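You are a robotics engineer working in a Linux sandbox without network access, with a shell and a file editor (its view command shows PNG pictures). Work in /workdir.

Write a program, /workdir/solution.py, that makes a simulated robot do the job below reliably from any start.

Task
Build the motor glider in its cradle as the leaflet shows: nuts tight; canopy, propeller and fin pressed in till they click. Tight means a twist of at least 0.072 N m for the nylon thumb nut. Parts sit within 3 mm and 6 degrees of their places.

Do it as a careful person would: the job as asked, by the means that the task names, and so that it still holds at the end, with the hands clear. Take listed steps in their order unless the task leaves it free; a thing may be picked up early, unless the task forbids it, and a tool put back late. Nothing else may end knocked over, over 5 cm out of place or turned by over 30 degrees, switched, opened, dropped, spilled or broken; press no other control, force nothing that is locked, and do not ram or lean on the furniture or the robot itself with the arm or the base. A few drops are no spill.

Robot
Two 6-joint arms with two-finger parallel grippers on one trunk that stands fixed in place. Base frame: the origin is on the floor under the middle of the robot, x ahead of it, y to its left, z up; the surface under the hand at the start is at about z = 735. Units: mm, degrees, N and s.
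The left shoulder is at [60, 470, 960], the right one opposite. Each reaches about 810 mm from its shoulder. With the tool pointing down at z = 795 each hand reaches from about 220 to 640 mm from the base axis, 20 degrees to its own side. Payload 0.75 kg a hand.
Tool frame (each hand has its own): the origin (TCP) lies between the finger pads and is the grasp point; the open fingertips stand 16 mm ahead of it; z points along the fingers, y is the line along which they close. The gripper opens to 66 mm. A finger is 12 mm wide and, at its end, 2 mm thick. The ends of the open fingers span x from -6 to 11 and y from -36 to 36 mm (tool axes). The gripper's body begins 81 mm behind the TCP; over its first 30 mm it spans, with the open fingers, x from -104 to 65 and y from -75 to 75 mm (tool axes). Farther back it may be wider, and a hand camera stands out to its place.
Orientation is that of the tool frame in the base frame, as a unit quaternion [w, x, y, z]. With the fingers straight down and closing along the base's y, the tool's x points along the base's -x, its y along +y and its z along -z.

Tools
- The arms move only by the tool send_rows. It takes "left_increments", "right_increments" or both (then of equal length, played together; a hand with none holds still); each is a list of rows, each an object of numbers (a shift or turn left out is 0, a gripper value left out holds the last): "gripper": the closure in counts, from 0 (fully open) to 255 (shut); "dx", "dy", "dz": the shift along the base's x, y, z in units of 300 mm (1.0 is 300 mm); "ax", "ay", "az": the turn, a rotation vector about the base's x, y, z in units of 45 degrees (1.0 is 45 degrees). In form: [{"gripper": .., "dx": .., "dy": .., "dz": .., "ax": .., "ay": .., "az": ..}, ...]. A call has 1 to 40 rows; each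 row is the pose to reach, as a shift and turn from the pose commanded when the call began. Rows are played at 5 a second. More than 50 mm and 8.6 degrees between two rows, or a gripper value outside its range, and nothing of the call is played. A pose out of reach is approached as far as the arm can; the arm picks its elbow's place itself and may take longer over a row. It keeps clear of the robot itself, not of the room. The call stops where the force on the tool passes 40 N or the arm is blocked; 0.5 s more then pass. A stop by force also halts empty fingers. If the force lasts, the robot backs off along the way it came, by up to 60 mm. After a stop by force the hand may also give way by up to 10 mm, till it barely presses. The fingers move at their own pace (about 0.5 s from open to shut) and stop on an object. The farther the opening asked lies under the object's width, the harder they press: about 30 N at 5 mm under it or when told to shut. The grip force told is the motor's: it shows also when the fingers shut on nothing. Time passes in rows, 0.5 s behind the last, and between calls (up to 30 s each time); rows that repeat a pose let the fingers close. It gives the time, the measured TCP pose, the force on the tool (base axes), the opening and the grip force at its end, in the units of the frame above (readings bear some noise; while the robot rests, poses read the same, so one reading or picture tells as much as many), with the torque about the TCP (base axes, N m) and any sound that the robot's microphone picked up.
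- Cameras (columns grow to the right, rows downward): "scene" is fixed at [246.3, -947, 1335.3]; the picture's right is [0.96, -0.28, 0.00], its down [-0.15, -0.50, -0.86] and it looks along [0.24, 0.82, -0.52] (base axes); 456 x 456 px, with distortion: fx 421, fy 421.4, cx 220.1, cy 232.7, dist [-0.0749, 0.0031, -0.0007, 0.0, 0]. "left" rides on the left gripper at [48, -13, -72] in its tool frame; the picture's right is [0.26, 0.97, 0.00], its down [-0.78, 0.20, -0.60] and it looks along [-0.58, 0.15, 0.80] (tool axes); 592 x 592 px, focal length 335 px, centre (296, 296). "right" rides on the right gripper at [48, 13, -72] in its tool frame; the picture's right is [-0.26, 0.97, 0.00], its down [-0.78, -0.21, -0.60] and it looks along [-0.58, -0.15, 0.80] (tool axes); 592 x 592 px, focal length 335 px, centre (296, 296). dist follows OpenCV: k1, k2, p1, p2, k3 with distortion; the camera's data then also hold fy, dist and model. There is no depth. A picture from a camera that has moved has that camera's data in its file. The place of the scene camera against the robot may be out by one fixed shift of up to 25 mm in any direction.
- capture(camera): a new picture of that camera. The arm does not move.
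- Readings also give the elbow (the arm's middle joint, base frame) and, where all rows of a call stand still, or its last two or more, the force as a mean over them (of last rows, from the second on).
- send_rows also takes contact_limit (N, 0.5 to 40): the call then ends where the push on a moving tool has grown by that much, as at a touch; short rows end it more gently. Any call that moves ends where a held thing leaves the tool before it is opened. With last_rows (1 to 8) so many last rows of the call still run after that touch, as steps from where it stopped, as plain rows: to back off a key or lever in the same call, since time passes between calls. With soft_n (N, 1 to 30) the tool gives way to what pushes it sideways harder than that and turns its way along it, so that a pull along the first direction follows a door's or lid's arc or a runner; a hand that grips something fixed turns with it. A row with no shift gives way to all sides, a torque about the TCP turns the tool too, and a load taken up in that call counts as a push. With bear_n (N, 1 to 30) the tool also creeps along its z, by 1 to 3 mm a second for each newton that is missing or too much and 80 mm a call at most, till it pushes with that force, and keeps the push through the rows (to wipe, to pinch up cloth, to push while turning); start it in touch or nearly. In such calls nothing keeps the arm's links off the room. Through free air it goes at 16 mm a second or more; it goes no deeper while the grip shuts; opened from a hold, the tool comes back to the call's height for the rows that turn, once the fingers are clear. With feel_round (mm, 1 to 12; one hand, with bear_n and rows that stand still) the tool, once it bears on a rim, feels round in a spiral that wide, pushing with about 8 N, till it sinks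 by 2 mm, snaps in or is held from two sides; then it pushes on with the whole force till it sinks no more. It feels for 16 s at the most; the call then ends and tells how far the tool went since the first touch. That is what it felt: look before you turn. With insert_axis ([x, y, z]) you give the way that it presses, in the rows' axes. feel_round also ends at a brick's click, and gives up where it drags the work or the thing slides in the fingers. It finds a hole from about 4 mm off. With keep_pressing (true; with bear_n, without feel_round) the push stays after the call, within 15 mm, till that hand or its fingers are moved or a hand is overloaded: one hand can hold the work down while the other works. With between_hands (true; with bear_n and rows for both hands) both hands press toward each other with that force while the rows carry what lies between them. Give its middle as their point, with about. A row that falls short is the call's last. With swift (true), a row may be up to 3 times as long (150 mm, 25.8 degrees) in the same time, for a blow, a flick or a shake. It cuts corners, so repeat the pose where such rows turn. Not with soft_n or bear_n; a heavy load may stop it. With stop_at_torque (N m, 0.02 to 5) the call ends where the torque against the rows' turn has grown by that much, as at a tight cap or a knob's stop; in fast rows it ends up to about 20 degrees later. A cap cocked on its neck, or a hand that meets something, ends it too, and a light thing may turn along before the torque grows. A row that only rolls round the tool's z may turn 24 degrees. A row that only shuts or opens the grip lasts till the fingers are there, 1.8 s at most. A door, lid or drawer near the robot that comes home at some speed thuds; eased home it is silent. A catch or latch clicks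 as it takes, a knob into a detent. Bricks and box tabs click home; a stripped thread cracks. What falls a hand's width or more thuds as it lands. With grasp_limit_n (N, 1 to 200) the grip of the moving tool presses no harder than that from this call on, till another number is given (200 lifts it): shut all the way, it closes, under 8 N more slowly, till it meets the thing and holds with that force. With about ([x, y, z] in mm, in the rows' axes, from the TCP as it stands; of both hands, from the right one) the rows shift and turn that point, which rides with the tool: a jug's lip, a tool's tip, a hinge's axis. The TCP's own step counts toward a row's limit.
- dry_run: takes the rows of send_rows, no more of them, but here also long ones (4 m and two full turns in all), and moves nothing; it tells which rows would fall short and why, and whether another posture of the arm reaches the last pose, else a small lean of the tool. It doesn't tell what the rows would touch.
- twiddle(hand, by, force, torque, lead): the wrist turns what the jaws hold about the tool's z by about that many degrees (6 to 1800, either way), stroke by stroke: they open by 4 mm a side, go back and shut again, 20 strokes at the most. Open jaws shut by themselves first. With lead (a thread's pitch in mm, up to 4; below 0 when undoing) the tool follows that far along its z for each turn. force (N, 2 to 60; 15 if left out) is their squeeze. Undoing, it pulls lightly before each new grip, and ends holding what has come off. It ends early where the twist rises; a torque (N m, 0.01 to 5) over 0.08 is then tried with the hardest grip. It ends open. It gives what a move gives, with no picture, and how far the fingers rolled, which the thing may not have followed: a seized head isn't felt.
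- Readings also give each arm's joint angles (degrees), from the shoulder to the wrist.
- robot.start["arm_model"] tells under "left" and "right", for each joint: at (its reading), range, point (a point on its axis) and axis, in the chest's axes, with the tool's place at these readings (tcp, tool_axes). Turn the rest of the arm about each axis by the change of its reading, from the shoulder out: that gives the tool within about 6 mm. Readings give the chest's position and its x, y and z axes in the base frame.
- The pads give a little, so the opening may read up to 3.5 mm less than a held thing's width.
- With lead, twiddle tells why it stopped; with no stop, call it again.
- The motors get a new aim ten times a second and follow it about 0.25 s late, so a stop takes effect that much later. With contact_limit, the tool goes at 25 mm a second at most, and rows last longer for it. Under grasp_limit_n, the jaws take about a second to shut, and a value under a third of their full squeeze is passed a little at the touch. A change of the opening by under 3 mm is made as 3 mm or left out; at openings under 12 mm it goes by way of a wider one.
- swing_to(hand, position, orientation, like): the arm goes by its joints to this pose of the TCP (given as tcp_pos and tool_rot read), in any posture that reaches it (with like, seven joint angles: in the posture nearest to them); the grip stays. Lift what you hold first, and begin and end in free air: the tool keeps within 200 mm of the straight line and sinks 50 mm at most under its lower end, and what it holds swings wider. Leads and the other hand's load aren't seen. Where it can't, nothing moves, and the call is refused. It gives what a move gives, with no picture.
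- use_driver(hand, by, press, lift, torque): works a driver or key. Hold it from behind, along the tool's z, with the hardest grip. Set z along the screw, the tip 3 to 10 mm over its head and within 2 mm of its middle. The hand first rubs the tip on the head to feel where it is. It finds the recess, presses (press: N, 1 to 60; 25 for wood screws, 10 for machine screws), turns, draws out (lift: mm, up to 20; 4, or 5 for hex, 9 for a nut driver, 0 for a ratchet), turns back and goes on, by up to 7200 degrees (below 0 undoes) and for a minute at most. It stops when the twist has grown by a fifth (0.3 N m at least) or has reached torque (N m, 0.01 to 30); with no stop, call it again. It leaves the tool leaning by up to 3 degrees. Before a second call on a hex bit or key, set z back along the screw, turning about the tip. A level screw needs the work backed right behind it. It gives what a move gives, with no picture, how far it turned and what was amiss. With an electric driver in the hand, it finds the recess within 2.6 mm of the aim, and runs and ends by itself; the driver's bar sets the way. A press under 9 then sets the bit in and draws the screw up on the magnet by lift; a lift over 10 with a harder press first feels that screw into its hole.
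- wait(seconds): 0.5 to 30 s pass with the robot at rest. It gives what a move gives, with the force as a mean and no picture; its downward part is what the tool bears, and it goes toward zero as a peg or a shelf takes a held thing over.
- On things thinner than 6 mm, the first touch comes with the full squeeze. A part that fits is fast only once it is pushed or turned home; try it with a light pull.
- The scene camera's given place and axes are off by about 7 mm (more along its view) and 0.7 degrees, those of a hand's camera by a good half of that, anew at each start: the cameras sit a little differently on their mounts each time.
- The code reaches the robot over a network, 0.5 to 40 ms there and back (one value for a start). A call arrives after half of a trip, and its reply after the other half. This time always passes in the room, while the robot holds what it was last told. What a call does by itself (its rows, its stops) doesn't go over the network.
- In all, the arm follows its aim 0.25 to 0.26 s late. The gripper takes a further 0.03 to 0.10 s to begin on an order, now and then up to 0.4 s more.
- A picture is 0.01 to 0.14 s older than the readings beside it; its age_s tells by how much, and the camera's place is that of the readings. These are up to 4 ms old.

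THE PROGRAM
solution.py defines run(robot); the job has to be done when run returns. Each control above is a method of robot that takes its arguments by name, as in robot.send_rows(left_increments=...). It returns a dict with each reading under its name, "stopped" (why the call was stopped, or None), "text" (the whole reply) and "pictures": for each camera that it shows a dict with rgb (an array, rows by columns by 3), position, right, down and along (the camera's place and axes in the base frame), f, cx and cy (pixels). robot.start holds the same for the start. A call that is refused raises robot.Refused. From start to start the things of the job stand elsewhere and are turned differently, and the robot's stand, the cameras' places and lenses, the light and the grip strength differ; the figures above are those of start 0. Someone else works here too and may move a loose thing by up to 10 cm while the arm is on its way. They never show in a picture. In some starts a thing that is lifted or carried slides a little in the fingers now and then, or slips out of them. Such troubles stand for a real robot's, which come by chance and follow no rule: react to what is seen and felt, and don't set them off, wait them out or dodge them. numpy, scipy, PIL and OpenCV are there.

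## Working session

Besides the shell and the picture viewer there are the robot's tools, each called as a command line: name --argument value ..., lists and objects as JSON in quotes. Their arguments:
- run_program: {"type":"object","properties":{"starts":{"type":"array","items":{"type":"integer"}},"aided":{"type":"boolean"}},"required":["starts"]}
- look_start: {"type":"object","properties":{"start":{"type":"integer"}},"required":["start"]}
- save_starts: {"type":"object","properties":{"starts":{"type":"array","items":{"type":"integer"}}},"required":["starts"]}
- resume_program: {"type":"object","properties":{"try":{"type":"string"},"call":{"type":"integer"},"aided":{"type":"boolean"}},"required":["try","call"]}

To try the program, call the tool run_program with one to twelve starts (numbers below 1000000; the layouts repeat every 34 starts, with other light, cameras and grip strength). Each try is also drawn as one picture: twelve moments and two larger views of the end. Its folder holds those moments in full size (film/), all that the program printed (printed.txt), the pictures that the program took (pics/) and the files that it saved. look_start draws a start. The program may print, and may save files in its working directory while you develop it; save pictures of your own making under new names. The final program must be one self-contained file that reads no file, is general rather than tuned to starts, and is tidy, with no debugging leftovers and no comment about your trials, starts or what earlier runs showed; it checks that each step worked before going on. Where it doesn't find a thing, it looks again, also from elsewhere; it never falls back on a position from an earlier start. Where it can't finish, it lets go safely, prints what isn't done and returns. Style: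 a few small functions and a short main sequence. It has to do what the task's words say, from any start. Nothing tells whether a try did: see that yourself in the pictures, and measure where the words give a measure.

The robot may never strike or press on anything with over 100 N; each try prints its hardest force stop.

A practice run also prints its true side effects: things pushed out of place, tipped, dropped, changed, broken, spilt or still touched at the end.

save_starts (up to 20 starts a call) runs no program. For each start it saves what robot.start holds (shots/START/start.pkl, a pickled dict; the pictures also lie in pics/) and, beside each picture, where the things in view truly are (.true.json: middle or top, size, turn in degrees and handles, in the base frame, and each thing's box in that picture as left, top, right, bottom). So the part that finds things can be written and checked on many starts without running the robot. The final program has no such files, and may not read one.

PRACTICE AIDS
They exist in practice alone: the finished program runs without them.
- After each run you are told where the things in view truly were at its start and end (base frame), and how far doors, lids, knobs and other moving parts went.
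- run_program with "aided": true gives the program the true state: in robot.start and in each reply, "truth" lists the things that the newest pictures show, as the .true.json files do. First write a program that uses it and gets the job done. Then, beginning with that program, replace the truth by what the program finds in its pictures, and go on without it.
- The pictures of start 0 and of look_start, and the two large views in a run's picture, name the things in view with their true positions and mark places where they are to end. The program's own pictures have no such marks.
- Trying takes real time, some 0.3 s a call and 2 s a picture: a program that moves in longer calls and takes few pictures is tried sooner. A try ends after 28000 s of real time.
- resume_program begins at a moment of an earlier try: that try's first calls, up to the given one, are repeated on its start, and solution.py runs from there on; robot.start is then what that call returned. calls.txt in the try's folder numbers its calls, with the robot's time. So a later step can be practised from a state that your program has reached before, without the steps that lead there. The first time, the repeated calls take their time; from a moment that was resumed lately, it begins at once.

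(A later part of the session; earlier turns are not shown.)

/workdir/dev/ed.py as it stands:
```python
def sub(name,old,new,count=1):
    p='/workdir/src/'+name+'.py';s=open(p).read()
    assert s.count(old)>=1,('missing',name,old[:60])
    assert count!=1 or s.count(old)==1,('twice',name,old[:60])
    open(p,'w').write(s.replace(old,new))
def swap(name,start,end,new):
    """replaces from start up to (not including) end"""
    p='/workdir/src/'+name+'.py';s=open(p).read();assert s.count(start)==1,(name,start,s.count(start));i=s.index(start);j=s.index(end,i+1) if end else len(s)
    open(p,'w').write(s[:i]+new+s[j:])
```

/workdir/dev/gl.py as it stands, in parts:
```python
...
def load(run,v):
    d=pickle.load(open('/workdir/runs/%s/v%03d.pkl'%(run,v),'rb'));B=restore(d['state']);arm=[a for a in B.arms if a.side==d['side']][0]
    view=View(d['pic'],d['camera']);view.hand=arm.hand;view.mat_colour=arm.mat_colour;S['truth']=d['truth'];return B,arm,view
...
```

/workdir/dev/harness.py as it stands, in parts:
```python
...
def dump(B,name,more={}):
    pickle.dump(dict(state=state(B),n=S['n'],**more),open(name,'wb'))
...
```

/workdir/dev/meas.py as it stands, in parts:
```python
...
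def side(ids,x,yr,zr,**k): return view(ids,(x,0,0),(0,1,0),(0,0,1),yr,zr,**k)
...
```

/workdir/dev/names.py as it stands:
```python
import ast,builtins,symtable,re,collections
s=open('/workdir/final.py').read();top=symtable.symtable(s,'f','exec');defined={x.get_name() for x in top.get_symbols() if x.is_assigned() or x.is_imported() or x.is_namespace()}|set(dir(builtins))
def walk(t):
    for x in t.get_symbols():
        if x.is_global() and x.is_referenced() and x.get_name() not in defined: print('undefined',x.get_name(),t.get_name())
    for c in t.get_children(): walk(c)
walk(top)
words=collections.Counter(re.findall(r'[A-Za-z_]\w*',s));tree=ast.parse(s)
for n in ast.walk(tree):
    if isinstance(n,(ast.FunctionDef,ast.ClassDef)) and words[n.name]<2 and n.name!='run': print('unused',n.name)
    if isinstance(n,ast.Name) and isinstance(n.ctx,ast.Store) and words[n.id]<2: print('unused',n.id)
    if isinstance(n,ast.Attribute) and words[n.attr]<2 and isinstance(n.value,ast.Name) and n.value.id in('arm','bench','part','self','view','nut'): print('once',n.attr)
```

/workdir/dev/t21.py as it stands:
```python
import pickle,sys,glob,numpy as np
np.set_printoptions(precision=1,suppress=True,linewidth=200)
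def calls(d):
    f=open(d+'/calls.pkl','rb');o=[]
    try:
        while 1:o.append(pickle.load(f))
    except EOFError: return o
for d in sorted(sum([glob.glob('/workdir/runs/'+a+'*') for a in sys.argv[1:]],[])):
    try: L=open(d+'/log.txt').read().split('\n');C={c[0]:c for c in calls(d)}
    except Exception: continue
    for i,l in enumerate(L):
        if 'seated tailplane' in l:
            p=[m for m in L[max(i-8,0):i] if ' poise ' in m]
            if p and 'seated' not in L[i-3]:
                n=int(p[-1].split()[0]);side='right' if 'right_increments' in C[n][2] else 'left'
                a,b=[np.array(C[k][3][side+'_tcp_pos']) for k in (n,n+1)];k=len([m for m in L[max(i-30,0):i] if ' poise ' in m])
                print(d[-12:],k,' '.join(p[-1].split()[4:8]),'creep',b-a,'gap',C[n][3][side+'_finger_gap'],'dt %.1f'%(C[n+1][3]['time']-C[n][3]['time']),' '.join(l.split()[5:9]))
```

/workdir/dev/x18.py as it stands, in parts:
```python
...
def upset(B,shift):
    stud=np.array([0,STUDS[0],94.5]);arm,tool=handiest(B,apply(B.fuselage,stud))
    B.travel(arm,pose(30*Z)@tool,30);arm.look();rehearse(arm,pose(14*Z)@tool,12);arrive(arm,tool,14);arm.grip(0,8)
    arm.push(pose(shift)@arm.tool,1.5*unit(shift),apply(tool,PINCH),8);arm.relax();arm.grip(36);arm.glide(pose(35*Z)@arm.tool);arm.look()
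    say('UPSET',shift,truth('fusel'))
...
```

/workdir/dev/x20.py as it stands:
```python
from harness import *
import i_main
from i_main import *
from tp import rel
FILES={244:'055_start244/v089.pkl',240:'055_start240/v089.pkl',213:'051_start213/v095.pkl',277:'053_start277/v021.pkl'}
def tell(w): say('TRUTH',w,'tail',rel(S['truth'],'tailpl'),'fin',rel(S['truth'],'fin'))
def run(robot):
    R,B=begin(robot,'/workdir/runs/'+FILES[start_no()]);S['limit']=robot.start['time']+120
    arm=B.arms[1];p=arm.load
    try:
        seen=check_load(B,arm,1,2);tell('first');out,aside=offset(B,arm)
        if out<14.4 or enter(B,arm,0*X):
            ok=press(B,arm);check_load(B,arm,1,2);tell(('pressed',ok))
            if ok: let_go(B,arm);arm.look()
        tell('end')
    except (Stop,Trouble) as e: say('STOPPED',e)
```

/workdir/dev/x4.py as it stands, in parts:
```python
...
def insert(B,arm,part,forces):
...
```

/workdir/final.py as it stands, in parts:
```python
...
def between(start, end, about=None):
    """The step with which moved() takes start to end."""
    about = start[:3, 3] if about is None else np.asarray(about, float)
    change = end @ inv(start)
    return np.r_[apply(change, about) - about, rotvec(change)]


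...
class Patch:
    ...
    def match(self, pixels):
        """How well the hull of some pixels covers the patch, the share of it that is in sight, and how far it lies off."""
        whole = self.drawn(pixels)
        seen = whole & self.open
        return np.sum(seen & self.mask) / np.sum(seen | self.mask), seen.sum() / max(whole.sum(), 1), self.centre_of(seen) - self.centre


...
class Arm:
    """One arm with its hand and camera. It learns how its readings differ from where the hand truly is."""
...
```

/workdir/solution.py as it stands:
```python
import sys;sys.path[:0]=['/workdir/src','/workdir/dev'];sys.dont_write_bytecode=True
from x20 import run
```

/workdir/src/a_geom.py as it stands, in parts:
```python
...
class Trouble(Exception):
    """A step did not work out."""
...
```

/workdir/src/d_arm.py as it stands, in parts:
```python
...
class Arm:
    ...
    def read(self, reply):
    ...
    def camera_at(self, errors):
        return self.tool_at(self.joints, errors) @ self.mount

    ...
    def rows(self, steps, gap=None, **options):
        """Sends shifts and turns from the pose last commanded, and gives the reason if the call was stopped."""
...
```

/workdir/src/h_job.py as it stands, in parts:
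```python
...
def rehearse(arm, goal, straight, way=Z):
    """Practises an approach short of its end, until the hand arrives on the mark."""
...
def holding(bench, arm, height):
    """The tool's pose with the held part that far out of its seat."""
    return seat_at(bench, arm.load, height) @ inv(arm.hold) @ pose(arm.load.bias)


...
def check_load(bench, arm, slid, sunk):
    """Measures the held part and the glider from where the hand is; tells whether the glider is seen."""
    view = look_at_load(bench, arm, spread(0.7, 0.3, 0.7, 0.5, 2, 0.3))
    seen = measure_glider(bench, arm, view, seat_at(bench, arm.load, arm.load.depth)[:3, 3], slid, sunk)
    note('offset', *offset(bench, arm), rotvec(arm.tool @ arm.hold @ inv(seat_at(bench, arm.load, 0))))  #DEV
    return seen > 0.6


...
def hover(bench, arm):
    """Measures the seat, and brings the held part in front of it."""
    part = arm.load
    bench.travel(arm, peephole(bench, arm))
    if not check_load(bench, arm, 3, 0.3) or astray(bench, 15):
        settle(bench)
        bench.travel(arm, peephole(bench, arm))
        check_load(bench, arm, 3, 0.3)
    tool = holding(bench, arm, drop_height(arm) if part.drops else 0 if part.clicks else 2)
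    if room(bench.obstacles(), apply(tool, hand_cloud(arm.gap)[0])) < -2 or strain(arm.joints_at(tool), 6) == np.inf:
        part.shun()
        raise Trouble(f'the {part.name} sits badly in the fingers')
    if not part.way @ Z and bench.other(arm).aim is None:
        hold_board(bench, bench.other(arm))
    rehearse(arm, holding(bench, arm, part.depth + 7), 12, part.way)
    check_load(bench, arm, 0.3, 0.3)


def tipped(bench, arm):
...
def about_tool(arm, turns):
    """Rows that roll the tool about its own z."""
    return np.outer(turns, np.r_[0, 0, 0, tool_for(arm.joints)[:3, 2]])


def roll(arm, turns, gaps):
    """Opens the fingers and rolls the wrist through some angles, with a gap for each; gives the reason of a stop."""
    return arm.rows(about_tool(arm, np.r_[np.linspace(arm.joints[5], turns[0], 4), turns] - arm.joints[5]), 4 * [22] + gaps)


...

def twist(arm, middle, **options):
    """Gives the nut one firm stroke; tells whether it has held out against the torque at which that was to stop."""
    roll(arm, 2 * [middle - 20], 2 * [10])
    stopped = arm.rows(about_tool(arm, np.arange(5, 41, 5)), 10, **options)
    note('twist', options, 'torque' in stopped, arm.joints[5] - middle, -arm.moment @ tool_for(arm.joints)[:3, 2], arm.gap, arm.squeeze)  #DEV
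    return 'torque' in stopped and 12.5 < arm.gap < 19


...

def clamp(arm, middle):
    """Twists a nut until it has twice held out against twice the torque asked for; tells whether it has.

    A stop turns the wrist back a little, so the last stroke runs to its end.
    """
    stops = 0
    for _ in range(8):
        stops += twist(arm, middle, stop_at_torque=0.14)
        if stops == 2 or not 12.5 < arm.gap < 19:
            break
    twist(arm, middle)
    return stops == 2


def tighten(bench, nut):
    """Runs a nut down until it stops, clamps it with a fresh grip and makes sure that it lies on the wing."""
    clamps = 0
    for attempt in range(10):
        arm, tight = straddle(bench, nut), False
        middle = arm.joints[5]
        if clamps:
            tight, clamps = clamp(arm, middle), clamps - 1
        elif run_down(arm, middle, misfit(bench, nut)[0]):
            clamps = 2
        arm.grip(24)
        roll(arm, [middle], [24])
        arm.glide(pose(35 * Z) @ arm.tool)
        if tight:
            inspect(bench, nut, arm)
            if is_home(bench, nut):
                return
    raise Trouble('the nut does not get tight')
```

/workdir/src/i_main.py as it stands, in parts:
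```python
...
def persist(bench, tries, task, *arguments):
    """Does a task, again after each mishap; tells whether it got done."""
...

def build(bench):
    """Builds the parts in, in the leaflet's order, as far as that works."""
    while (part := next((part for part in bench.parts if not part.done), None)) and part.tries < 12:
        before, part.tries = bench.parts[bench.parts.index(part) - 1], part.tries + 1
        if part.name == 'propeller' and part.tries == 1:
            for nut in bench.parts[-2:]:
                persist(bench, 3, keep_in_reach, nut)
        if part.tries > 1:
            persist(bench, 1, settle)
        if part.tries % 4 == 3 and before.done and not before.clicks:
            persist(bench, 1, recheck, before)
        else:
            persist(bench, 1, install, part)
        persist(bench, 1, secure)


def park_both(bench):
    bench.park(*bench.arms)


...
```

```bash
cd /workdir; sed -n 955,1010p runs/055_start263/log.txt | grep -v -E ' look |glider \[' | cut -c1-150; for r in runs/055_* runs/052_* runs/051_*; do echo -n "$r "; awk '/ twist /{n++; s+=$NF; if(/0.14/ && /stop_at/){m++; if(/True/)t++}} / straddle /{k++} /gripped/&&$7==15.5{g=$6} END{if(n)printf "straddles %d twists %d clamp %d/%d squeeze %.1f full %.1f\n",k,n,t,m,s/n,g; else print ""}' $r/log.txt; done
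```

```text
701 1552s v138 gripped 14.60 20.90 15.50 [-1.35 -0.27 0.54] [-1. -0.4 0.8]
702 1552s v139 load nut [(36, 43), (35, 45)] [-0.69 -0.03 -0.48 0.46 -0.05 0.38]
702 1552s v139 lift [0. 0. 0.] 30
706 1565s v140 load nut [(36, 43), (32, 42)] [-0.04 0.01 0.21 -0. -1.03 0. ]
706 1565s v140 offset 34.42 [ 1.6 -0.84 0. ] [-0.97 3.53 0.24]
707 1568s v140 rehearsed [-1.96 3.65 6.65 0.62 -0.38 0.98]
708 1571s v140 rehearsed [ 0.22 -0.56 0.56 0.03 -0.13 -0.08]
709 1571s v141 load nut [(36, 43), (39, 42)] [-0.24 -0.07 0.02 -0.01 -1.57 0. ]
709 1571s v141 offset 14.52 [-0.32 -0.51 0. ] [-0.83 1.54 -0.14]
709 1571s v141 CHECKPOINT over10 709
710 1575s v141 peck 2.96 [0.33 0.95 0. ] [ 0.5 -0.9 2.9]
711 1575s v142 load nut [(40, 42)] [-0.2 -0.02 0.14 0.05 -1.09 0.01]
711 1575s v142 offset 6.87 [0.12 0.81 0. ] [-0.5 1.46 0.16]
712 1578s v142 peck 0.74 [-0.64 -0.4 0. ] [-0.2 -0.3 1.2]
713 1578s v143 load nut [(40, 41)] [-0.29 0.03 0.21 0.05 -1.01 0.01]
713 1578s v143 offset 2.86 [-0.88 -0.55 0. ] [-0.62 1.01 0.13]
716 1582s v144 seated nut (46, 56) (50, 56) [-0.6 -0.06 3.81 -2.08 0.97 -0.22]
716 1582s v144 CHECKPOINT on10 716
720 1595s v145 seated nut (25, 60) (53, 60) [ 0.37 -0.87 2.62 -1.57 -4.04 -1.41]
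722 1599s v145 rehearsed [ 4.05 -0.29 5.31 -0.66 -1.02 0.22]
723 1602s v145 rehearsed [ 0.72 1.32 0.05 -0.11 -0.04 -0.45]
724 1605s v145 arrived [-0.42 -0.11 -0.76 0.2 0.11 0.03] [-0.1 0.7 1. ]
724 1605s v145 straddle left 1.78 [2.68 1.18 4.34] [15.58 0.98 -2.06]
725 1618s v145 strokes 13.40 0.10 [13.05 5.4 88.66] [0.1 0.3 0.1]
730 1623s v146 seated nut (0, 60) (4, 62) [0. 0. 0. 0. 0. 0.]
732 1626s v147 seated nut (0, 38) (4, 38) [0. 0. 0. 0. 0. 0.]
734 1629s v148 seated nut (2, 38) (4, 36) [-0.05 -0.03 -0.02 0.01 -0.02 -0. ]
734 1629s v148 TROUBLE install the nut is not seen in its seat
738 1635s v150 hunt nut 0.00 0.00 0 True [14.76 8.63 73.67] [ 0.72 -0.48 -0.5 ]
738 1635s v150 hunt nut 0.00 0.00 0 True [21.58 1.96 74.18] [0. 0.12 0.99]
738 1635s v150 hunt nut 0.00 0.00 0 True [13.15 13.09 74.29] [-0.02 0.01 1. ]
738 1635s v150 hunt nut 0.00 0.00 0 True [20.94 2.62 76.74] [-0.14 -0.08 0.99]
738 1635s v150 hunt nut 0.00 0.00 0 True [17.2 15.23 74.5 ] [-0.01 0.95 0.31]
738 1635s v150 hunt nut 0.00 0.00 0 True [14.14 12.63 73.99] [-0.19 -0.98 0.05]
runs/055_start240 
runs/055_start241 straddles 4 twists 13 clamp 4/5 squeeze 18.3 full 31.6
runs/055_start244 
runs/055_start245 straddles 5 twists 25 clamp 5/14 squeeze 17.3 full 33.3
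runs/055_start248 straddles 7 twists 19 clamp 4/4 squeeze 19.1 full 21.0
runs/055_start250 straddles 6 twists 33 clamp 7/27 squeeze 14.0 full 26.9
runs/055_start253 straddles 9 twists 48 clamp 3/35 squeeze 11.7 full 22.2
runs/055_start256 straddles 5 twists 15 clamp 5/11 squeeze 16.3 full 28.6
runs/055_start257 straddles 4 twists 12 clamp 4/7 squeeze 18.7 full 32.7
runs/055_start263 straddles 10 twists 57 clamp 4/45 squeeze 12.2 full 20.9
runs/055_start267 straddles 4 twists 10 clamp 5/7 squeeze 18.5 full 33.1
runs/055_start268 straddles 7 twists 22 clamp 4/5 squeeze 20.4 full 33.1
runs/052_start243 straddles 7 twists 23 clamp 2/3 squeeze 18.5 full 32.6
runs/052_start247 
runs/052_start260 
runs/052_start266 straddles 5 twists 17 clamp 5/8 squeeze 14.9 full 28.2
runs/051_start205 straddles 4 twists 14 clamp 4/8 squeeze 22.6 full 33.3
runs/051_start207 straddles 1 twists 6 clamp 0/0 squeeze 0.0 full 32.2
runs/051_start208 straddles 6 twists 28 clamp 5/14 squeeze 14.3 full 27.6
runs/051_start209 straddles 3 twists 12 clamp 2/2 squeeze 24.8 full 26.6
runs/051_start211 straddles 2 twists 6 clamp 2/4 squeeze 18.5 full 24.9
runs/051_start212 straddles 5 twists 8 clamp 2/2 squeeze 22.9 full 26.0
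runs/051_start213 straddles 6 twists 17 clamp 5/9 squeeze 17.7 full 33.1
runs/051_start215 
```

```bash
cd /workdir; sed -n 1015,1075p runs/055_start248/log.txt | grep -v -E ' look |glider \[|try ' | cut -c1-170; echo; sed -n 1170,1200p runs/055_start248/log.txt | grep -v -E ' look |glider \[|try ' | cut -c1-170; sed -n 1245,1282p runs/055_start248/log.txt | grep -v -E ' look |glider \[|try ' | cut -c1-170
```

```text
499 1075s v140 load nut [(35, 45), (38, 43)] [-0.05 0.05 0.08 0. -0.63 0. ]
499 1075s v140 offset 13.39 [ 0.68 -1.22 0. ] [-0.22 0.24 -0.12]
499 1075s v140 CHECKPOINT over9 499
500 1079s v140 peck 4.61 [1.33 0.5 0. ] [-1.2 0.1 7. ]
501 1082s v140 peck 1.65 [-1.11 0.29 0. ] [ 0.1 -0.2 0.9]
502 1082s v141 load nut [(39, 46), (39, 46)] [0.29 0.02 0.13 0.06 1.58 0.01]
502 1082s v141 offset 3.90 [-0.54 0.35 0. ] [ 0.57 -1.13 0.14]
505 1086s v142 seated nut (30, 56) (56, 58) [ -1.02 -0.27 2.18 0.26 -10.86 0.17]
505 1086s v142 CHECKPOINT on9 505
509 1099s v143 seated nut (38, 58) (54, 58) [ 0.57 -0.26 1.08 -1.26 -11.45 -0.42]
511 1104s v143 rehearsed [ 1.84 1. 8.89 -0.42 -0.21 -0.07]
512 1107s v143 rehearsed [-0.39 -0.31 -0.91 -0.16 0.05 -0.07]
513 1110s v143 arrived [-0.71 1.54 0.09 0.14 -0.11 0.02] [ 0.9 -1.1 0.6]
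514 1113s v143 arrived [ 0.71 -1.34 0.9 -0.01 -0.16 -0.08] [ 0.4 -1.1 0.4]
514 1113s v143 straddle left 0.16 [ 1.04 1.12 11.52] [16.69 -1.31 -0.08]
515 1133s v143 strokes 17.70 8.00 [11.02 47.79 89.23] [-3.9 2.3 2.5]
516 1143s v143 !! stopped in row 16 (left hand): the held thing left the tool; the commanded pose is now the measured one {}
516 1143s v143 strokes 14.60 0.00 [14.29 48.04 88.07] [-0.9 2.2 0.8]
521 1149s v144 seated nut (1, 60) (6, 56) [ -1.34 -1.45 0.56 -1.01 -12.62 -0.32]
523 1151s v145 seated nut (6, 38) (11, 38) [-1.96 0.94 2.3 -4.61 -0.04 0.38]
525 1154s v146 seated nut (1, 38) (6, 36) [ -1.43 -1.66 0.72 -1.68 -13.8 -0.41]
525 1154s v146 TROUBLE install the nut is not seen in its seat
529 1160s v148 hint nut 1.34 [ 4.16 57.15 95.19] [0.01 0. 1. ] False
529 1160s v148 hint nut 1.43 [ 4.13 57.14 95.24] [-0.01 0.01 1. ] False
529 1160s v148 hunt nut 1.07 0.35 0 True [ 6.8 56.09 91.93] [ 0.32 -0.94 -0.1 ]
529 1160s v148 hunt nut 1.07 0.40 0 True [ 6.52 56.57 92.5 ] [ 0.46 -0.88 -0.11]
529 1160s v148 hunt nut 1.07 0.56 1 True [ 5.18 56.86 93.76] [-0.23 0.26 0.94]
529 1160s v148 hunt nut 1.06 0.49 1 True [ 6.9 56.19 91.78] [ 0.45 -0.89 -0.07]
529 1160s v148 hunt nut 1.05 0.41 0 True [ 4.84 57.01 93.94] [-0.83 0.14 0.55]
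529 1160s v148 hunt nut 1.04 0.34 0 True [ 4.69 56.29 93.18] [-0.63 0.25 0.74]
529 1160s v148 hunt nut -0.14 0.17 0 False [14.73 50.66 95.32] [-0.01 0.01 1. ]
529 1160s v148 hunt nut -0.67 0.02 0 False [ 14.73 50.66 100.82] [-0.01 0.01 1. ]
529 1160s v148 hunt nut -1.02 0.00 0 False [ 14.73 50.66 106.32] [-0.01 0.01 1. ]

601 1402s v162 measure nut [(56, 61)] [ 0.04 -0.14 0.04 0.01 0. 0.21]
602 1404s v162 arrived [ 0.03 1.18 0.31 -0.03 -0.03 -0.1 ] [-0.1 0.9 1.3]
604 1406s v162 gripped 15.00 21.00 15.50 [-0.92 0.06 0.31] [-1.3 0.5 0.4]
605 1406s v163 load nut [(47, 49)] [ 0.13 0.02 -0.58 -0.22 -0.18 -0.12]
605 1406s v163 lift [0. 0. 0.] 30
607 1410s v163 !! stopped in row 5 (left hand): the held thing left the tool; the commanded pose is now the measured one {}
607 1410s v163 TROUBLE install stopped in row 5 (left hand): the held thing left the tool; the commanded pose is now the measured one
615 1424s v166 hint nut 1.42 [-33.93 280.08 6. ] [-0. 0. 1.] True
615 1424s v166 hint nut 0.81 [-198.03 -28.25 7.68] [ 0.96 -0.28 -0. ] False
615 1424s v166 spotted nut 1.42 [-33.93 280.08 6. ] [-0. 0. 1.]
615 1424s v166 PLAN nut left 61 True 15.00 14.47 [17.29 5.83 89.04]
618 1433s v167 measure nut [(38, 38)] [-0.09 0.11 0.01 0. -0. 0.78]
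619 1436s v167 rehearsed [-1.75 3.04 1.95 -0.03 0.22 0.6 ]
620 1440s v167 rehearsed [-0.85 0.61 -1.05 0.06 0.23 -0.14]
621 1440s v168 measure nut [(62, 64)] [-0.12 -0.13 0.02 0.01 0. -0.14]
622 1442s v168 arrived [-0.06 -0.81 0.1 -0.1 0.04 -0.06] [-1.2 0.4 1.1]
624 1444s v168 gripped 14.60 21.00 15.50 [ 0.97 0.7 -0.39] [-1.4 0.6 0.5]
666 1606s v175 seated nut (62, 62) (62, 62) [ 0.1 -0.06 0.13 0.2 -0.14 -0.03]
668 1610s v175 rehearsed [ 2.05 -0.15 15.1 -1.03 -0.76 -0.23]
669 1613s v175 rehearsed [ 0.81 -0.39 0.03 0.02 -0.02 -0.17]
670 1616s v175 arrived [-0.12 -0.31 0.03 0.02 -0.02 -0.18] [ 0.2 -0.3 1.6]
670 1616s v175 straddle left 10.00 [0.14 0.12 0.25] [14.38 3.23 -0.32]
672 1622s v175 twist {'stop_at_torque': 0.09} False 19.46 0.05 14.30 20.80
673 1634s v175 strokes 14.30 4.30 [15.02 13.08 89.73] [ 2.1 -0.1 5. ]
675 1639s v175 twist {'stop_at_torque': 0.09} False 20.09 0.05 12.80 11.40
676 1645s v175 !! stopped in row 16 (left hand): the held thing left the tool; the commanded pose is now the measured one {}
676 1645s v175 strokes 14.50 5.20 [13.69 12.34 89.26] [0.1 1.9 3.9]
681 1651s v176 seated nut (52, 52) (60, 60) [-0.02 0.16 -0.04 -0.09 -0.13 -0.01]
683 1656s v176 rehearsed [ 2.21 -0.69 5.19 -0.59 -0.48 -0.18]
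684 1659s v176 rehearsed [ 0.78 0.35 0.55 -0.17 0.08 -0.04]
685 1662s v176 arrived [-1.11 -0.81 -0.15 -0.02 0.13 -0.04] [-0.7 -0.7 0.9]
685 1662s v176 straddle left 7.93 [-0.04 0.17 0.16] [15.23 -0.98 -0.24]
687 1666s v176 !! stopped in row 4 (left hand): the torque grew by the amount asked; the commanded pose is now the measured one {}
687 1666s v176 twist {'stop_at_torque': 0.09} True -7.90 -0.07 15.00 20.50
692 1672s v177 seated nut (60, 60) (60, 60) [-0.01 0.2 -0.04 0.09 -0.31 -0.02]
694 1676s v177 rehearsed [ 5.3 0.04 19.11 -1.27 -1.09 0.08]
695 1679s v177 rehearsed [ 0.02 0.38 -0.37 0.06 0.15 0.01]
696 1682s v177 arrived [-0.56 -0.08 0.14 -0.06 -0.05 -0.04] [-0.2 0.5 0.4]
696 1682s v177 straddle left 10.08 [-0.04 0.2 0.32] [15.39 -1. -0.28]
698 1686s v177 !! stopped in row 4 (left hand): the torque grew by the amount asked; the commanded pose is now the measured one {}
698 1686s v177 twist {'stop_at_torque': 0.14} True -9.94 -0.05 14.60 21.30
700 1690s v177 !! stopped in row 3 (left hand): the torque grew by the amount asked; the commanded pose is now the measured one {}
700 1690s v177 twist {'stop_at_torque': 0.14} True -16.84 -0.15 14.50 18.60
702 1695s v177 twist {} False 19.59 0.11 15.10 16.90
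706 1699s v178 seated nut (62, 62) (62, 62) [-0.01 0.23 -0.03 -0.07 -0.1 0. ]
706 1699s v178 CHECKPOINT done10 706
707 1701s v178 STOPPED
```

```bash
cd /workdir; python - <<'EOF'
import glob,re,collections
D=collections.defaultdict(list)
for f in sorted(glob.glob('runs/05[0-5]_start*/log.txt')):
    last=None
    for l in open(f):
        if ' glider [' in l: last=l
        if 'CHECKPOINT over' in l and last:
            fits=[tuple(map(int,m)) for m in re.findall(r'\((\d+), (\d+)\)',last)];a,e=max(fits)
            D[int(l.split('over')[1].split()[0])].append((round((a+15)/(e+15),2),f.split('/')[1]))
for k in sorted(D): print(k,len(D[k]),[x for x in D[k] if x[0]<0.66][:14])
EOF
```

```text
0 23 []
1 34 []
2 25 []
3 24 []
4 30 [(0.65, '051_start211'), (0.65, '051_start215')]
5 41 [(0.39, '051_start215'), (0.26, '051_start215'), (0.26, '051_start215'), (0.27, '051_start215'), (0.26, '051_start215'), (0.31, '051_start215'), (0.13, '051_start215'), (0.13, '051_start215'), (0.12, '051_start215'), (0.15, '051_start215'), (0.12, '051_start215'), (0.13, '051_start215'), (0.14, '051_start215'), (0.13, '051_start215')]
6 71 [(0.33, '051_start207'), (0.3, '051_start207'), (0.33, '051_start207'), (0.43, '051_start215'), (0.55, '053_start273'), (0.65, '053_start274'), (0.65, '055_start268')]
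7 51 [(0.59, '051_start207'), (0.07, '051_start209'), (0.48, '051_start213'), (0.18, '051_start213'), (0.21, '051_start213'), (0.22, '051_start213'), (0.05, '052_start247'), (0.2, '053_start277'), (0.23, '053_start277'), (0.26, '053_start277'), (0.28, '053_start277'), (0.11, '053_start277'), (0.08, '053_start277'), (0.27, '055_start240')]
8 47 [(0.25, '051_start207'), (0.36, '051_start207'), (0.36, '051_start207'), (0.33, '051_start207'), (0.28, '051_start207'), (0.49, '051_start213'), (0.33, '051_start213'), (0.5, '051_start213'), (0.51, '051_start213'), (0.35, '051_start215'), (0.47, '051_start215'), (0.31, '051_start215'), (0.35, '051_start215'), (0.36, '051_start215')]
9 32 [(0.21, '051_start207'), (0.19, '051_start207'), (0.14, '051_start212'), (0.12, '051_start212'), (0.12, '051_start212'), (0.12, '051_start212'), (0.11, '051_start212'), (0.54, '055_start241'), (0.56, '055_start263')]
10 26 [(0.55, '051_start205'), (0.11, '051_start207'), (0.18, '051_start212'), (0.29, '052_start243'), (0.6, '055_start245'), (0.56, '055_start250'), (0.57, '055_start257'), (0.59, '055_start257'), (0.59, '055_start267'), (0.52, '055_start267')]
```

```bash
cd /workdir; cat src/f_plan.py
```

```text
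from e_kit import *  #DEV


# ---------------------------------------------------------------- planning

Carry = collections.namedtuple('Carry', 'arm grip start take gap end last')


def room(things, points, slack=0.0):
    """The least room between some points and the things."""
    return min(shape.distance(apply(inv(frame), points), np.broadcast_to(slack, len(points))) for shape, frame in things)


def assembled(parts):
    """The fuselage with these parts in their seats."""
    shapes = [FUSELAGE] + [part.shape.at(part.seat) for part in parts]
    return Shape([solid for shape in shapes for solid in shape.solids], [mark for shape in shapes for mark in shape.marks])


class Bench:
    """The arms and what is known of the things on the table."""

    def __init__(self, robot):
        self.robot, self.sounds = robot, {}
        self.arms = [Arm(robot, side, self.sounds) for side in ('left', 'right')]
        self.parts, self.glider, self.fuselage, self.board_home, self.upset = kit(), FUSELAGE, FUSELAGE_HOME, None, 0

    def other(self, arm):
        return self.arms[arm is self.arms[0]]

    def free(self):
        return [arm for arm in self.arms if arm.load is None]

    def board_place(self):
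        return np.mean([arm.board[:3, 3] for arm in self.arms], 0)

    def board_distance(self):
        return self.board_place()[0]

    def set_done(self, part, done):
        part.done = done
        self.glider = assembled([part for part in self.parts if part.done])

    def unsnapped(self):
        """How many of the parts that have clicked in were heard to pop out again."""
        return sum(part.clicked for part in self.parts) - sum(self.sounds.values())

    def things(self, but=None):
        away = [but] + [arm.load for arm in self.arms]
        lying = [(part.shape, part.frame) for part in self.parts if part not in away and not part.done and part.frame is not None]
        return [(STANDS, pose()), (self.glider, self.fuselage)] + lying

    def obstacles(self, but=None):
        return [(GROUND, pose()), (BEAM, inv(self.arms[0].board))] + self.things(but)

    def landmarks(self):
        """The big things by which the board is known."""
        shapes = [shape.at(frame) for shape, frame in self.things() if shape is self.glider or shape is WING]
        return Shape([solid for shape in shapes for solid in shape.solids], [MAT] + shapes[0].marks[:3])

    def opening(self, part, frame, hold, width, leeway=0):
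        """How far the fingers can open to come down round a part that lies at a frame, or None.

        They touch nothing, or graze loose parts by no more than the leeway, and the stands and the glider by less.
        """
        things, tool = self.obstacles(part), frame @ hold
        for gap in np.minimum(width + np.array([1.5, 22, 14, 10, 7]), 66):
            (points, slack), wide = hand_cloud(gap), gap > width + 2
            points, lifts = apply(tool, points), (6, 14, 24, 36) if wide else ()
            points, slack = np.vstack([points] + [points[::3] + lift * Z for lift in lifts]), np.r_[slack, np.tile(slack[::3], len(lifts))]
            free = all(room([thing], points, slack) > max(gap - width, 5) / 10 - leeway * share
                       for thing, share in zip(things, itertools.chain((0, 0, 0.4, 0.4), itertools.repeat(1))))
            if not wide and not free:
                break
            if wide and free and (part.foam or room([(part.shape, frame)], points) > 2 - leeway / 3):
                return gap
        return None

    def headroom(self, points, but=None):
        """How far some points have to be lifted to be well clear of the things."""
        return next((lift for lift in range(0, 84, 6) if room(self.things(but), points + lift * Z) > 12), 84)

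    def way_out(self, arm):
        """The least shift that takes a part just gripped from under whatever overhangs it."""
        points, things = apply(arm.tool, arm.cloud(arm.gap)) + 4 * Z, self.things()
        least = min(room(things, points), 2) - 1
        for shift in sorted(corners(*2 * [np.arange(-42, 43, 6)], [0]), key=norm):
            if all(room(things, points + shift + lift * Z) > 1.5 for lift in range(arm.load.depth + 4, 80, 10)):
                if all(room(things, points + share * shift) > least for share in (0.25, 0.5, 0.75, 1)):
                    return shift
        return np.zeros(3)

    def hold_costs(self, part, frames, way=Z, skew=(0, 0)):
        """How awkward each grip is for each arm with the part at each frame; inf where it is out of reach."""
        tools = askew(np.asarray(frames)[:, None] @ part.grips, *skew)
        leans = np.degrees(np.arccos(np.clip(-tools[..., 2, 2], -1, 1)))
        fair = leans < np.where(tools[..., 2, 0] > 0, 46, 56)
        costs = np.full((len(frames), len(self.arms), len(part.grips)), np.inf, 'f4')
        for index, arm in enumerate(self.arms):
            strains = [strain(arm.joints_at(pose(way * height) @ tools[fair])) for height in (0, part.depth + 8)]
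            costs[:, index][fair] = (leans[fair] / 25) ** 2 + np.maximum(*strains)
        return costs + part.costs + norm(skew) / 3

    def spots(self, part, beyond):
        """Free places for putting a part down, that far from the board's middle line or more, and how crowded each is."""
        half = norm(part.shape.high - part.shape.low) / 2
        places = corners(np.arange(-145, 130, 15), [y for y in range(-420, 421, 30) if abs(y) >= beyond], [0])
        things = self.things(part) + [(assembled(self.parts), self.fuselage)]
        free = np.min([solid.distance(apply(inv(frame), places + lift * Z)) for shape, frame in things for solid in shape.solids
                       for lift in (8, 50, 90)], 0)
        free = np.minimum(np.minimum(free, 70), (BOARD_HALF - np.abs(places[:, :2])).min(1) + 8) - half
        chosen = []
        for index in np.argsort(-free):
            if free[index] > 6 and all(norm(places[index] - places[other]) > 70 for other in chosen):
                chosen.append(index)
        return places[chosen], 25 / (free[chosen] + 10)

    def lays(self, part, rests, beyond=0):
        """Frames in which a part could be put down, and how crowded each is."""
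        places, crowded = self.spots(part, beyond)
        frames = [pose(place, turn * Z) @ rest for place in places for turn in range(0, 360, 30) for rest in rests]
        return np.reshape(frames, (-1, 4, 4)), np.repeat(crowded, 12 * len(rests))

    def stops(self, part, rests, beyond=0):
        """Frames in which a part could be put down, and the costs of holding it there."""
        frames, crowded = self.lays(part, rests, beyond)
        return frames, self.hold_costs(part, frames) + crowded[:, None, None]

    def chain(self, part, takes, goals, stops=None, leeway=0):
        """The cheapest way to one of the goals, with up to two stops: its cost and its first carry, or None.

        Takes are the ways to pick the part up, as (frame, skew) with the costs of each grip; those found blocked are struck out.
        """
        (starts, first), ends = takes, len(goals[0])
        frames, costs = goals if stops is None else map(np.concatenate, zip(goals, stops))
        free = functools.cache(lambda node, grip: self.opening(part, frames[node], part.grips[grip], part.widths[grip]))
        while True:
            onward, stages = np.where(np.arange(len(frames)) < ends, 0, np.inf), []
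            for _ in range(3):
                totals = costs + onward[:, None, None]
                stages.append((totals.argmin(0), costs + totals.min(0)))
                onward = np.minimum(onward, stages[-1][1].min((1, 2)) + 4)
            totals = first + totals.min(0)
            for start, arm, grip in zip(*np.unravel_index(np.argsort(totals, None)[:np.isfinite(totals).sum()], totals.shape)):
                frame, skew = starts[start]
                take = inv(frame) @ askew(frame @ part.grips[grip], *skew)
                if gap := self.opening(part, frame, take, part.widths[grip], leeway):
                    break
                first[start, :, grip] = np.inf
            else:
                return None
            node = stages.pop()[0][arm, grip]
            carry, needs = Carry(self.arms[arm], grip, frame, take, gap, frames[node], node < ends), [(node, grip)]
            while node >= ends:
                targets, finish = stages.pop()
                hold = np.unravel_index(finish[node].argmin(), finish[node].shape)
                needs += [(node, hold[1]), (targets[hold], hold[1])]
                node = targets[hold]
            blocked = [need for need in needs if not free(*need)]
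            if not blocked:
                return totals[start, arm, grip], carry
            for node, grip in blocked:
                costs[node, :, grip] = np.inf

    def takes(self, part, skews=SKEWS):
        frames = part.frame @ part.twins
        return [(frame, skew) for skew in skews for frame in frames], np.concatenate([self.hold_costs(part, frames, Z, skew) for skew in skews])

    def seats(self, part):
        frames = self.fuselage @ pose(part.drops * part.depth * Z) @ part.seat @ part.twins
        return frames, 2 * self.hold_costs(part, frames, part.way)

    def plan(self, part, aside=False, leeway=0):
        """The next carry toward a part's seat or to a place aside, by way of free places where that is much easier, or None."""
        takes, goals = self.takes(part), self.stops(part, part.steady[:1], 270) if aside else self.seats(part)
        best = self.chain(part, takes, goals, None, leeway)
        for rests, fair in ((part.steady[:1], 8), (part.steady, 1000)):
            if best is None or (best[0] > fair and (part.home is None or part.upset)):
                best = self.chain(part, takes, goals, self.stops(part, rests), leeway)

    def stays_in_reach(self, part):
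        """Whether a part will still be easy to take when the parts before it have been built in."""
        before = self.parts[:self.parts.index(part)]
        glider, self.glider = self.glider, assembled(before)
        cost, carry = self.chain(part, self.takes(part, SKEWS[:1]), self.seats(part)) or (np.inf, None)
        self.glider = glider
        if cost > 9:
            return False
        hand, coming = apply(carry.start @ carry.take, hand_cloud(carry.gap)[0]), [other for other in before if not other.done]
        return all(room([(other.shape, self.fuselage @ other.seat)], hand + lift * Z) > 14 for other in coming for lift in range(0, 91, 15))

    def route(self, arm, goal, gap):
        """Joint angles that lead to the goal's, over whatever is in the way."""
        points = arm.cloud(gap)

        def clearance(joints):
            return room(self.obstacles(), apply(arm.tool_at(joints), points))

        def needed(joints):
            return min(20, *(spare + norm(arm.tool_at(joints)[:3, 3] - place) / 5 for place, spare in ends))

        ends = [(arm.tool_at(joints)[:3, 3], clearance(joints) - 1) for joints in (arm.joints, goal)]
        for lift in (0, 4, 8, 14, 22, 32):
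            up = np.array([0, -lift, 0, 0, 0, 0])
            path = [arm.joints + up, goal + up, goal] if lift else [goal]
            over = subdivided([arm.joints + up, goal + up], 15, 6)
            if all(clearance(joints) > (20 if lift else needed(joints)) for joints in over):
                break
        return path

    def travel(self, arm, goal, gap=None):
        """Takes a hand to a pose in free air; the other hand makes way first."""
        other = self.other(arm)
        if other.aim is None and min(norm((other.tool - tool)[:2, 3]) for tool in np.linspace(arm.tool, goal, 6)) < 400:
            self.park(other)
        joints = np.clip(arm.joints_at(goal), LOWEST - 4, HIGHEST + 4)
        arm.follow(self.route(arm, joints, arm.gap if gap is None else max(gap, arm.gap)), gap)

    def park(self, *arms):
        for arm in arms:
            if not arm.parked:
                arm.follow(self.route(arm, arm.rest, 66), 66 if arm.load is None else None)
```

```bash
cd /workdir/dev; python - <<'EOF'
from ed import *
sub('h_job','''    rehearse(arm, holding(bench, arm, part.depth + 7), 12, part.way)
    check_load(bench, arm, 0.3, 0.3)
''','''    rehearse(arm, holding(bench, arm, part.depth + 7), 12, part.way)
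    if not check_load(bench, arm, 0.3, 0.3) and part.name == 'fin':
        raise Trouble('the slot for the fin is not seen')
''')
sub('h_job','''def twist(arm, middle, **options):''','''def twist(arm, middle, gap=10, **options):''')
sub('h_job','''    roll(arm, 2 * [middle - 20], 2 * [10])
    stopped = arm.rows(about_tool(arm, np.arange(5, 41, 5)), 10, **options)''','''    roll(arm, 2 * [middle - 20], 2 * [gap])
    stopped = arm.rows(about_tool(arm, np.arange(5, 41, 5)), gap, **options)''')
swap('h_job','def clamp(','def tighten(','''def clamp(arm, middle):
    """Twists a nut until it has twice held out against twice the torque asked for; tells whether it has.

    Weak fingers are shut farther. A stop turns the wrist back a little, so the last stroke runs to its end.
    """
    stops, gap = 0, 10
    for _ in range(8):
        stops += twist(arm, middle, gap, stop_at_torque=0.14)
        if stops == 2 or not 12.5 < arm.gap < 19:
            break
        gap -= 1.5 * (arm.squeeze < 17 and gap > 6)
    twist(arm, middle, gap)
    return stops == 2


''')
swap('i_main','def build(','def park_both(','''def next_part(bench):
    return next((part for part in bench.parts if not part.done), None)


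def build(bench):
    """Builds the parts in, in the leaflet's order, as far as that works. After a mishap it checks what may have been upset."""
    while (part := next_part(bench)) and part.tries < 12:
        before, part.tries = bench.parts[bench.parts.index(part) - 1], part.tries + 1
        if part.name == 'propeller' and part.tries == 1:
            for nut in bench.parts[-2:]:
                persist(bench, 3, keep_in_reach, nut)
        if part.tries > 1:
            persist(bench, 1, settle)
            if before.done and not before.clicks and (before.drops or part.tries % 3 == 0):
                persist(bench, 1, recheck, before)
        if part is next_part(bench):
            persist(bench, 1, install, part)
        persist(bench, 1, secure)


''')
EOF
cat build.py; grep -n "DEV" ../src/a_geom.py; sed -n 1,30p ../src/a_geom.py
```

```text
"""Joins src into one file without the #DEV lines."""
import glob,re,sys
out=[]
for f in sorted(glob.glob('/workdir/src/[a-i]_*.py')):
    out.append(''.join(l for l in open(f) if '#DEV' not in l).strip('\n'))
s='\n\n\n'.join(out)+'\n'
s=re.sub(r'\n{4,}','\n\n\n',s)
open(sys.argv[1] if len(sys.argv)>1 else '/workdir/final.py','w').write(s);print(s.count('\n'),'lines')
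20:HOOKS = []  #DEV
21:def note(*a): [h(*a) for h in HOOKS]  #DEV
80:def heading(frame): return np.degrees(np.arctan2(frame[1, 0], frame[0, 0]))  #DEV
"""Builds the motor glider in its cradle.

All places are in the board's frame: the origin is the middle of the board's top, x points away from the robot, y toward
the glider's nose and z up. Units are mm, degrees and N. The hand cameras find their own place from the board's grid,
which calibrates each arm as it works; parts are measured by fitting their outlines to the pictures.
"""
import collections
import contextlib
import functools
import itertools
import re

import cv2
import numpy as np
from numpy.linalg import inv, norm
from scipy.spatial import ConvexHull
from scipy.spatial.transform import Rotation

X, Y, Z = np.eye(3)
HOOKS = []  #DEV
def note(*a): [h(*a) for h in HOOKS]  #DEV


class Trouble(Exception):
    """A step did not work out."""


# ---------------------------------------------------------------- geometry

def rot(vector):
```

```bash
cd /workdir; cat > dev/buildlog.py <<'EOF'
"""One self-contained file with the notes and a logger."""
import glob,re,sys
out=[]
for f in sorted(glob.glob('/workdir/src/[a-i]_*.py')):
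    out.append(''.join(l for l in open(f) if not re.match(r'from \w+ import \*',l)).strip('\n'))
s='\n\n\n'.join(out)+'''


import pickle
np.set_printoptions(precision=2,suppress=True,linewidth=200)
_S=dict(n=0,t=0,truth={},views=0,bench=None)
class _Stop(BaseException): pass
def _fmt(a): return '%.2f'%a if isinstance(a,(float,np.floating)) else re.sub(r'\\s+',' ',str(a))
def _say(*a):
    if a[0]=='CP': a=('CHECKPOINT',a[1],_S['n'])
    with open('log.txt','a') as f: f.write('%d %.0fs v%d '%(_S['n'],_S['t'],_S['views']-1)+' '.join(map(_fmt,a))+'\\n')
HOOKS[:]=[_say]
class _Logged:
    def __init__(s,r): s.r=r;s.start=r.start;s.Refused=r.Refused
    def __getattr__(s,name):
        def call(**k):
            if _S['t']>2300: print('STOPPED by the practice limit');raise _Stop()
            r=getattr(s.r,name)(**k);_S['n']+=1;_S['t']=r.get('time',_S['t'])
            extra={a:b for a,b in r.items() if not a.startswith(('left','right','chest','time','text','stopped','pictures','truth','stops so','taken'))}
            if r.get('stopped') or extra: _say('!!',r.get('stopped') or '',extra)
            if name!='capture':
                with open('calls.pkl','ab') as f: pickle.dump((_S['n'],name,k,{a:b for a,b in r.items() if a not in('pictures','truth')}),f)
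            return r
        return call
_look0,_calibrate0,_run0,_Bench0=Arm.look,Arm.calibrate,run,Bench
def _calibrate(self,camera,doubt):
    new=between(self.camera_at(self.errors),camera);_calibrate0(self,camera,doubt);_say('look',self.side[0],'new',new,'res',between(self.camera_at(self.errors),camera))
def _state(B):
    return dict(fuselage=B.fuselage,parts=[{k:v for k,v in p.__dict__.items() if k in('frame','done','seat','lost_at','source','clicked','stuck','upset','tries','fast')} for p in B.parts],
      arms=[{k:(B.parts.index(v) if k=='load' and v is not None else v) for k,v in a.__dict__.items() if k not in('robot','finger_views')} for a in B.arms],extra={k:v for k,v in B.__dict__.items() if k not in('arms','parts','fuselage','robot','glider')})
def _look(self,picture=None,landmarks=None):
    picture=picture or self.capture();v=_look0(self,picture,landmarks)
    if not self.located: _say('look',self.side[0],'no grid')
    with open('v%03d.pkl'%_S['views'],'wb') as f: pickle.dump(dict(state=_state(_S['bench']),n=_S['n'],pic=picture,camera=v.camera,side=self.side,truth={}),f)
    _S['views']+=1
    return v
Arm.look,Arm.calibrate=_look,_calibrate
def Bench(robot):
    _S['bench']=B=_Bench0(robot);B.seat2=1;return B
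def run(robot):
    try: _run0(_Logged(robot))
    except _Stop: pass
'''
open('/workdir/solution.py','w').write(s);print(s.count('\n'),'lines')
EOF
python dev/build.py; python dev/names.py; python dev/buildlog.py; python - <<'EOF'
import sys,pickle,os;sys.dont_write_bytecode=True
os.chdir('/tmp');sys.path.insert(0,'/workdir')
import solution
class R:
    Refused=RuntimeError
    start=pickle.load(open('/workdir/shots/3/start.pkl','rb'))
    n=0
    def send_rows(s,**k): return dict(s.start,stopped=None)
    def capture(s,**k):
        s.n+=1
        if s.n>5: raise solution._Stop()
        return s.start
solution.run(R());print(open('/tmp/log.txt').read()[-600:]);print([f for f in os.listdir('/tmp') if f.startswith('v0')])
EOF
rm -f /tmp/log.txt /tmp/v0*.pkl /tmp/calls.pkl; df -h /workdir | tail -1; du -sh runs
```

```text
2509 lines
2590 lines
 178.0], [-175.0, 175.0], [-105.0, 126.0], [-175.0, 175.0]], 'point': [[60.0, -470.0, -48.1], [60.0, -470.0, 0.0], [60.0, -470.0, 0.0], [153.2, -348.9, 264.9], [275.2, -190.4, 265.8], [336.2, -111.1, 266.2], [334.7, -112.8, 161.5]], 'axis': [[0.0, 0.0, 1.0], [-0.7925, 0.6098, 0.0], [0.0, 0.0, 0.0], [-0.7925, 0.6098, 0.0], [0.6098, 0.7925, 0.0044], [-0.7925, 0.6098, 0.0006], [-0.0136, -0.0166, -0.9998]], 'slides': [False, False, False, False, False, False, False], 'tcp': [333.5, -114.4, 66.5], 'tool_axes': [[-0.9999, -0.0032, 0.0128], [-0.0035, 0.9999, -0.0165], [-0.0128, -0.0166, -0.9998]]}}}

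['v001.pkl', 'v000.pkl', 'v002.pkl']
/dev/vda        252G   22G   60G  27% /
20G	runs
```

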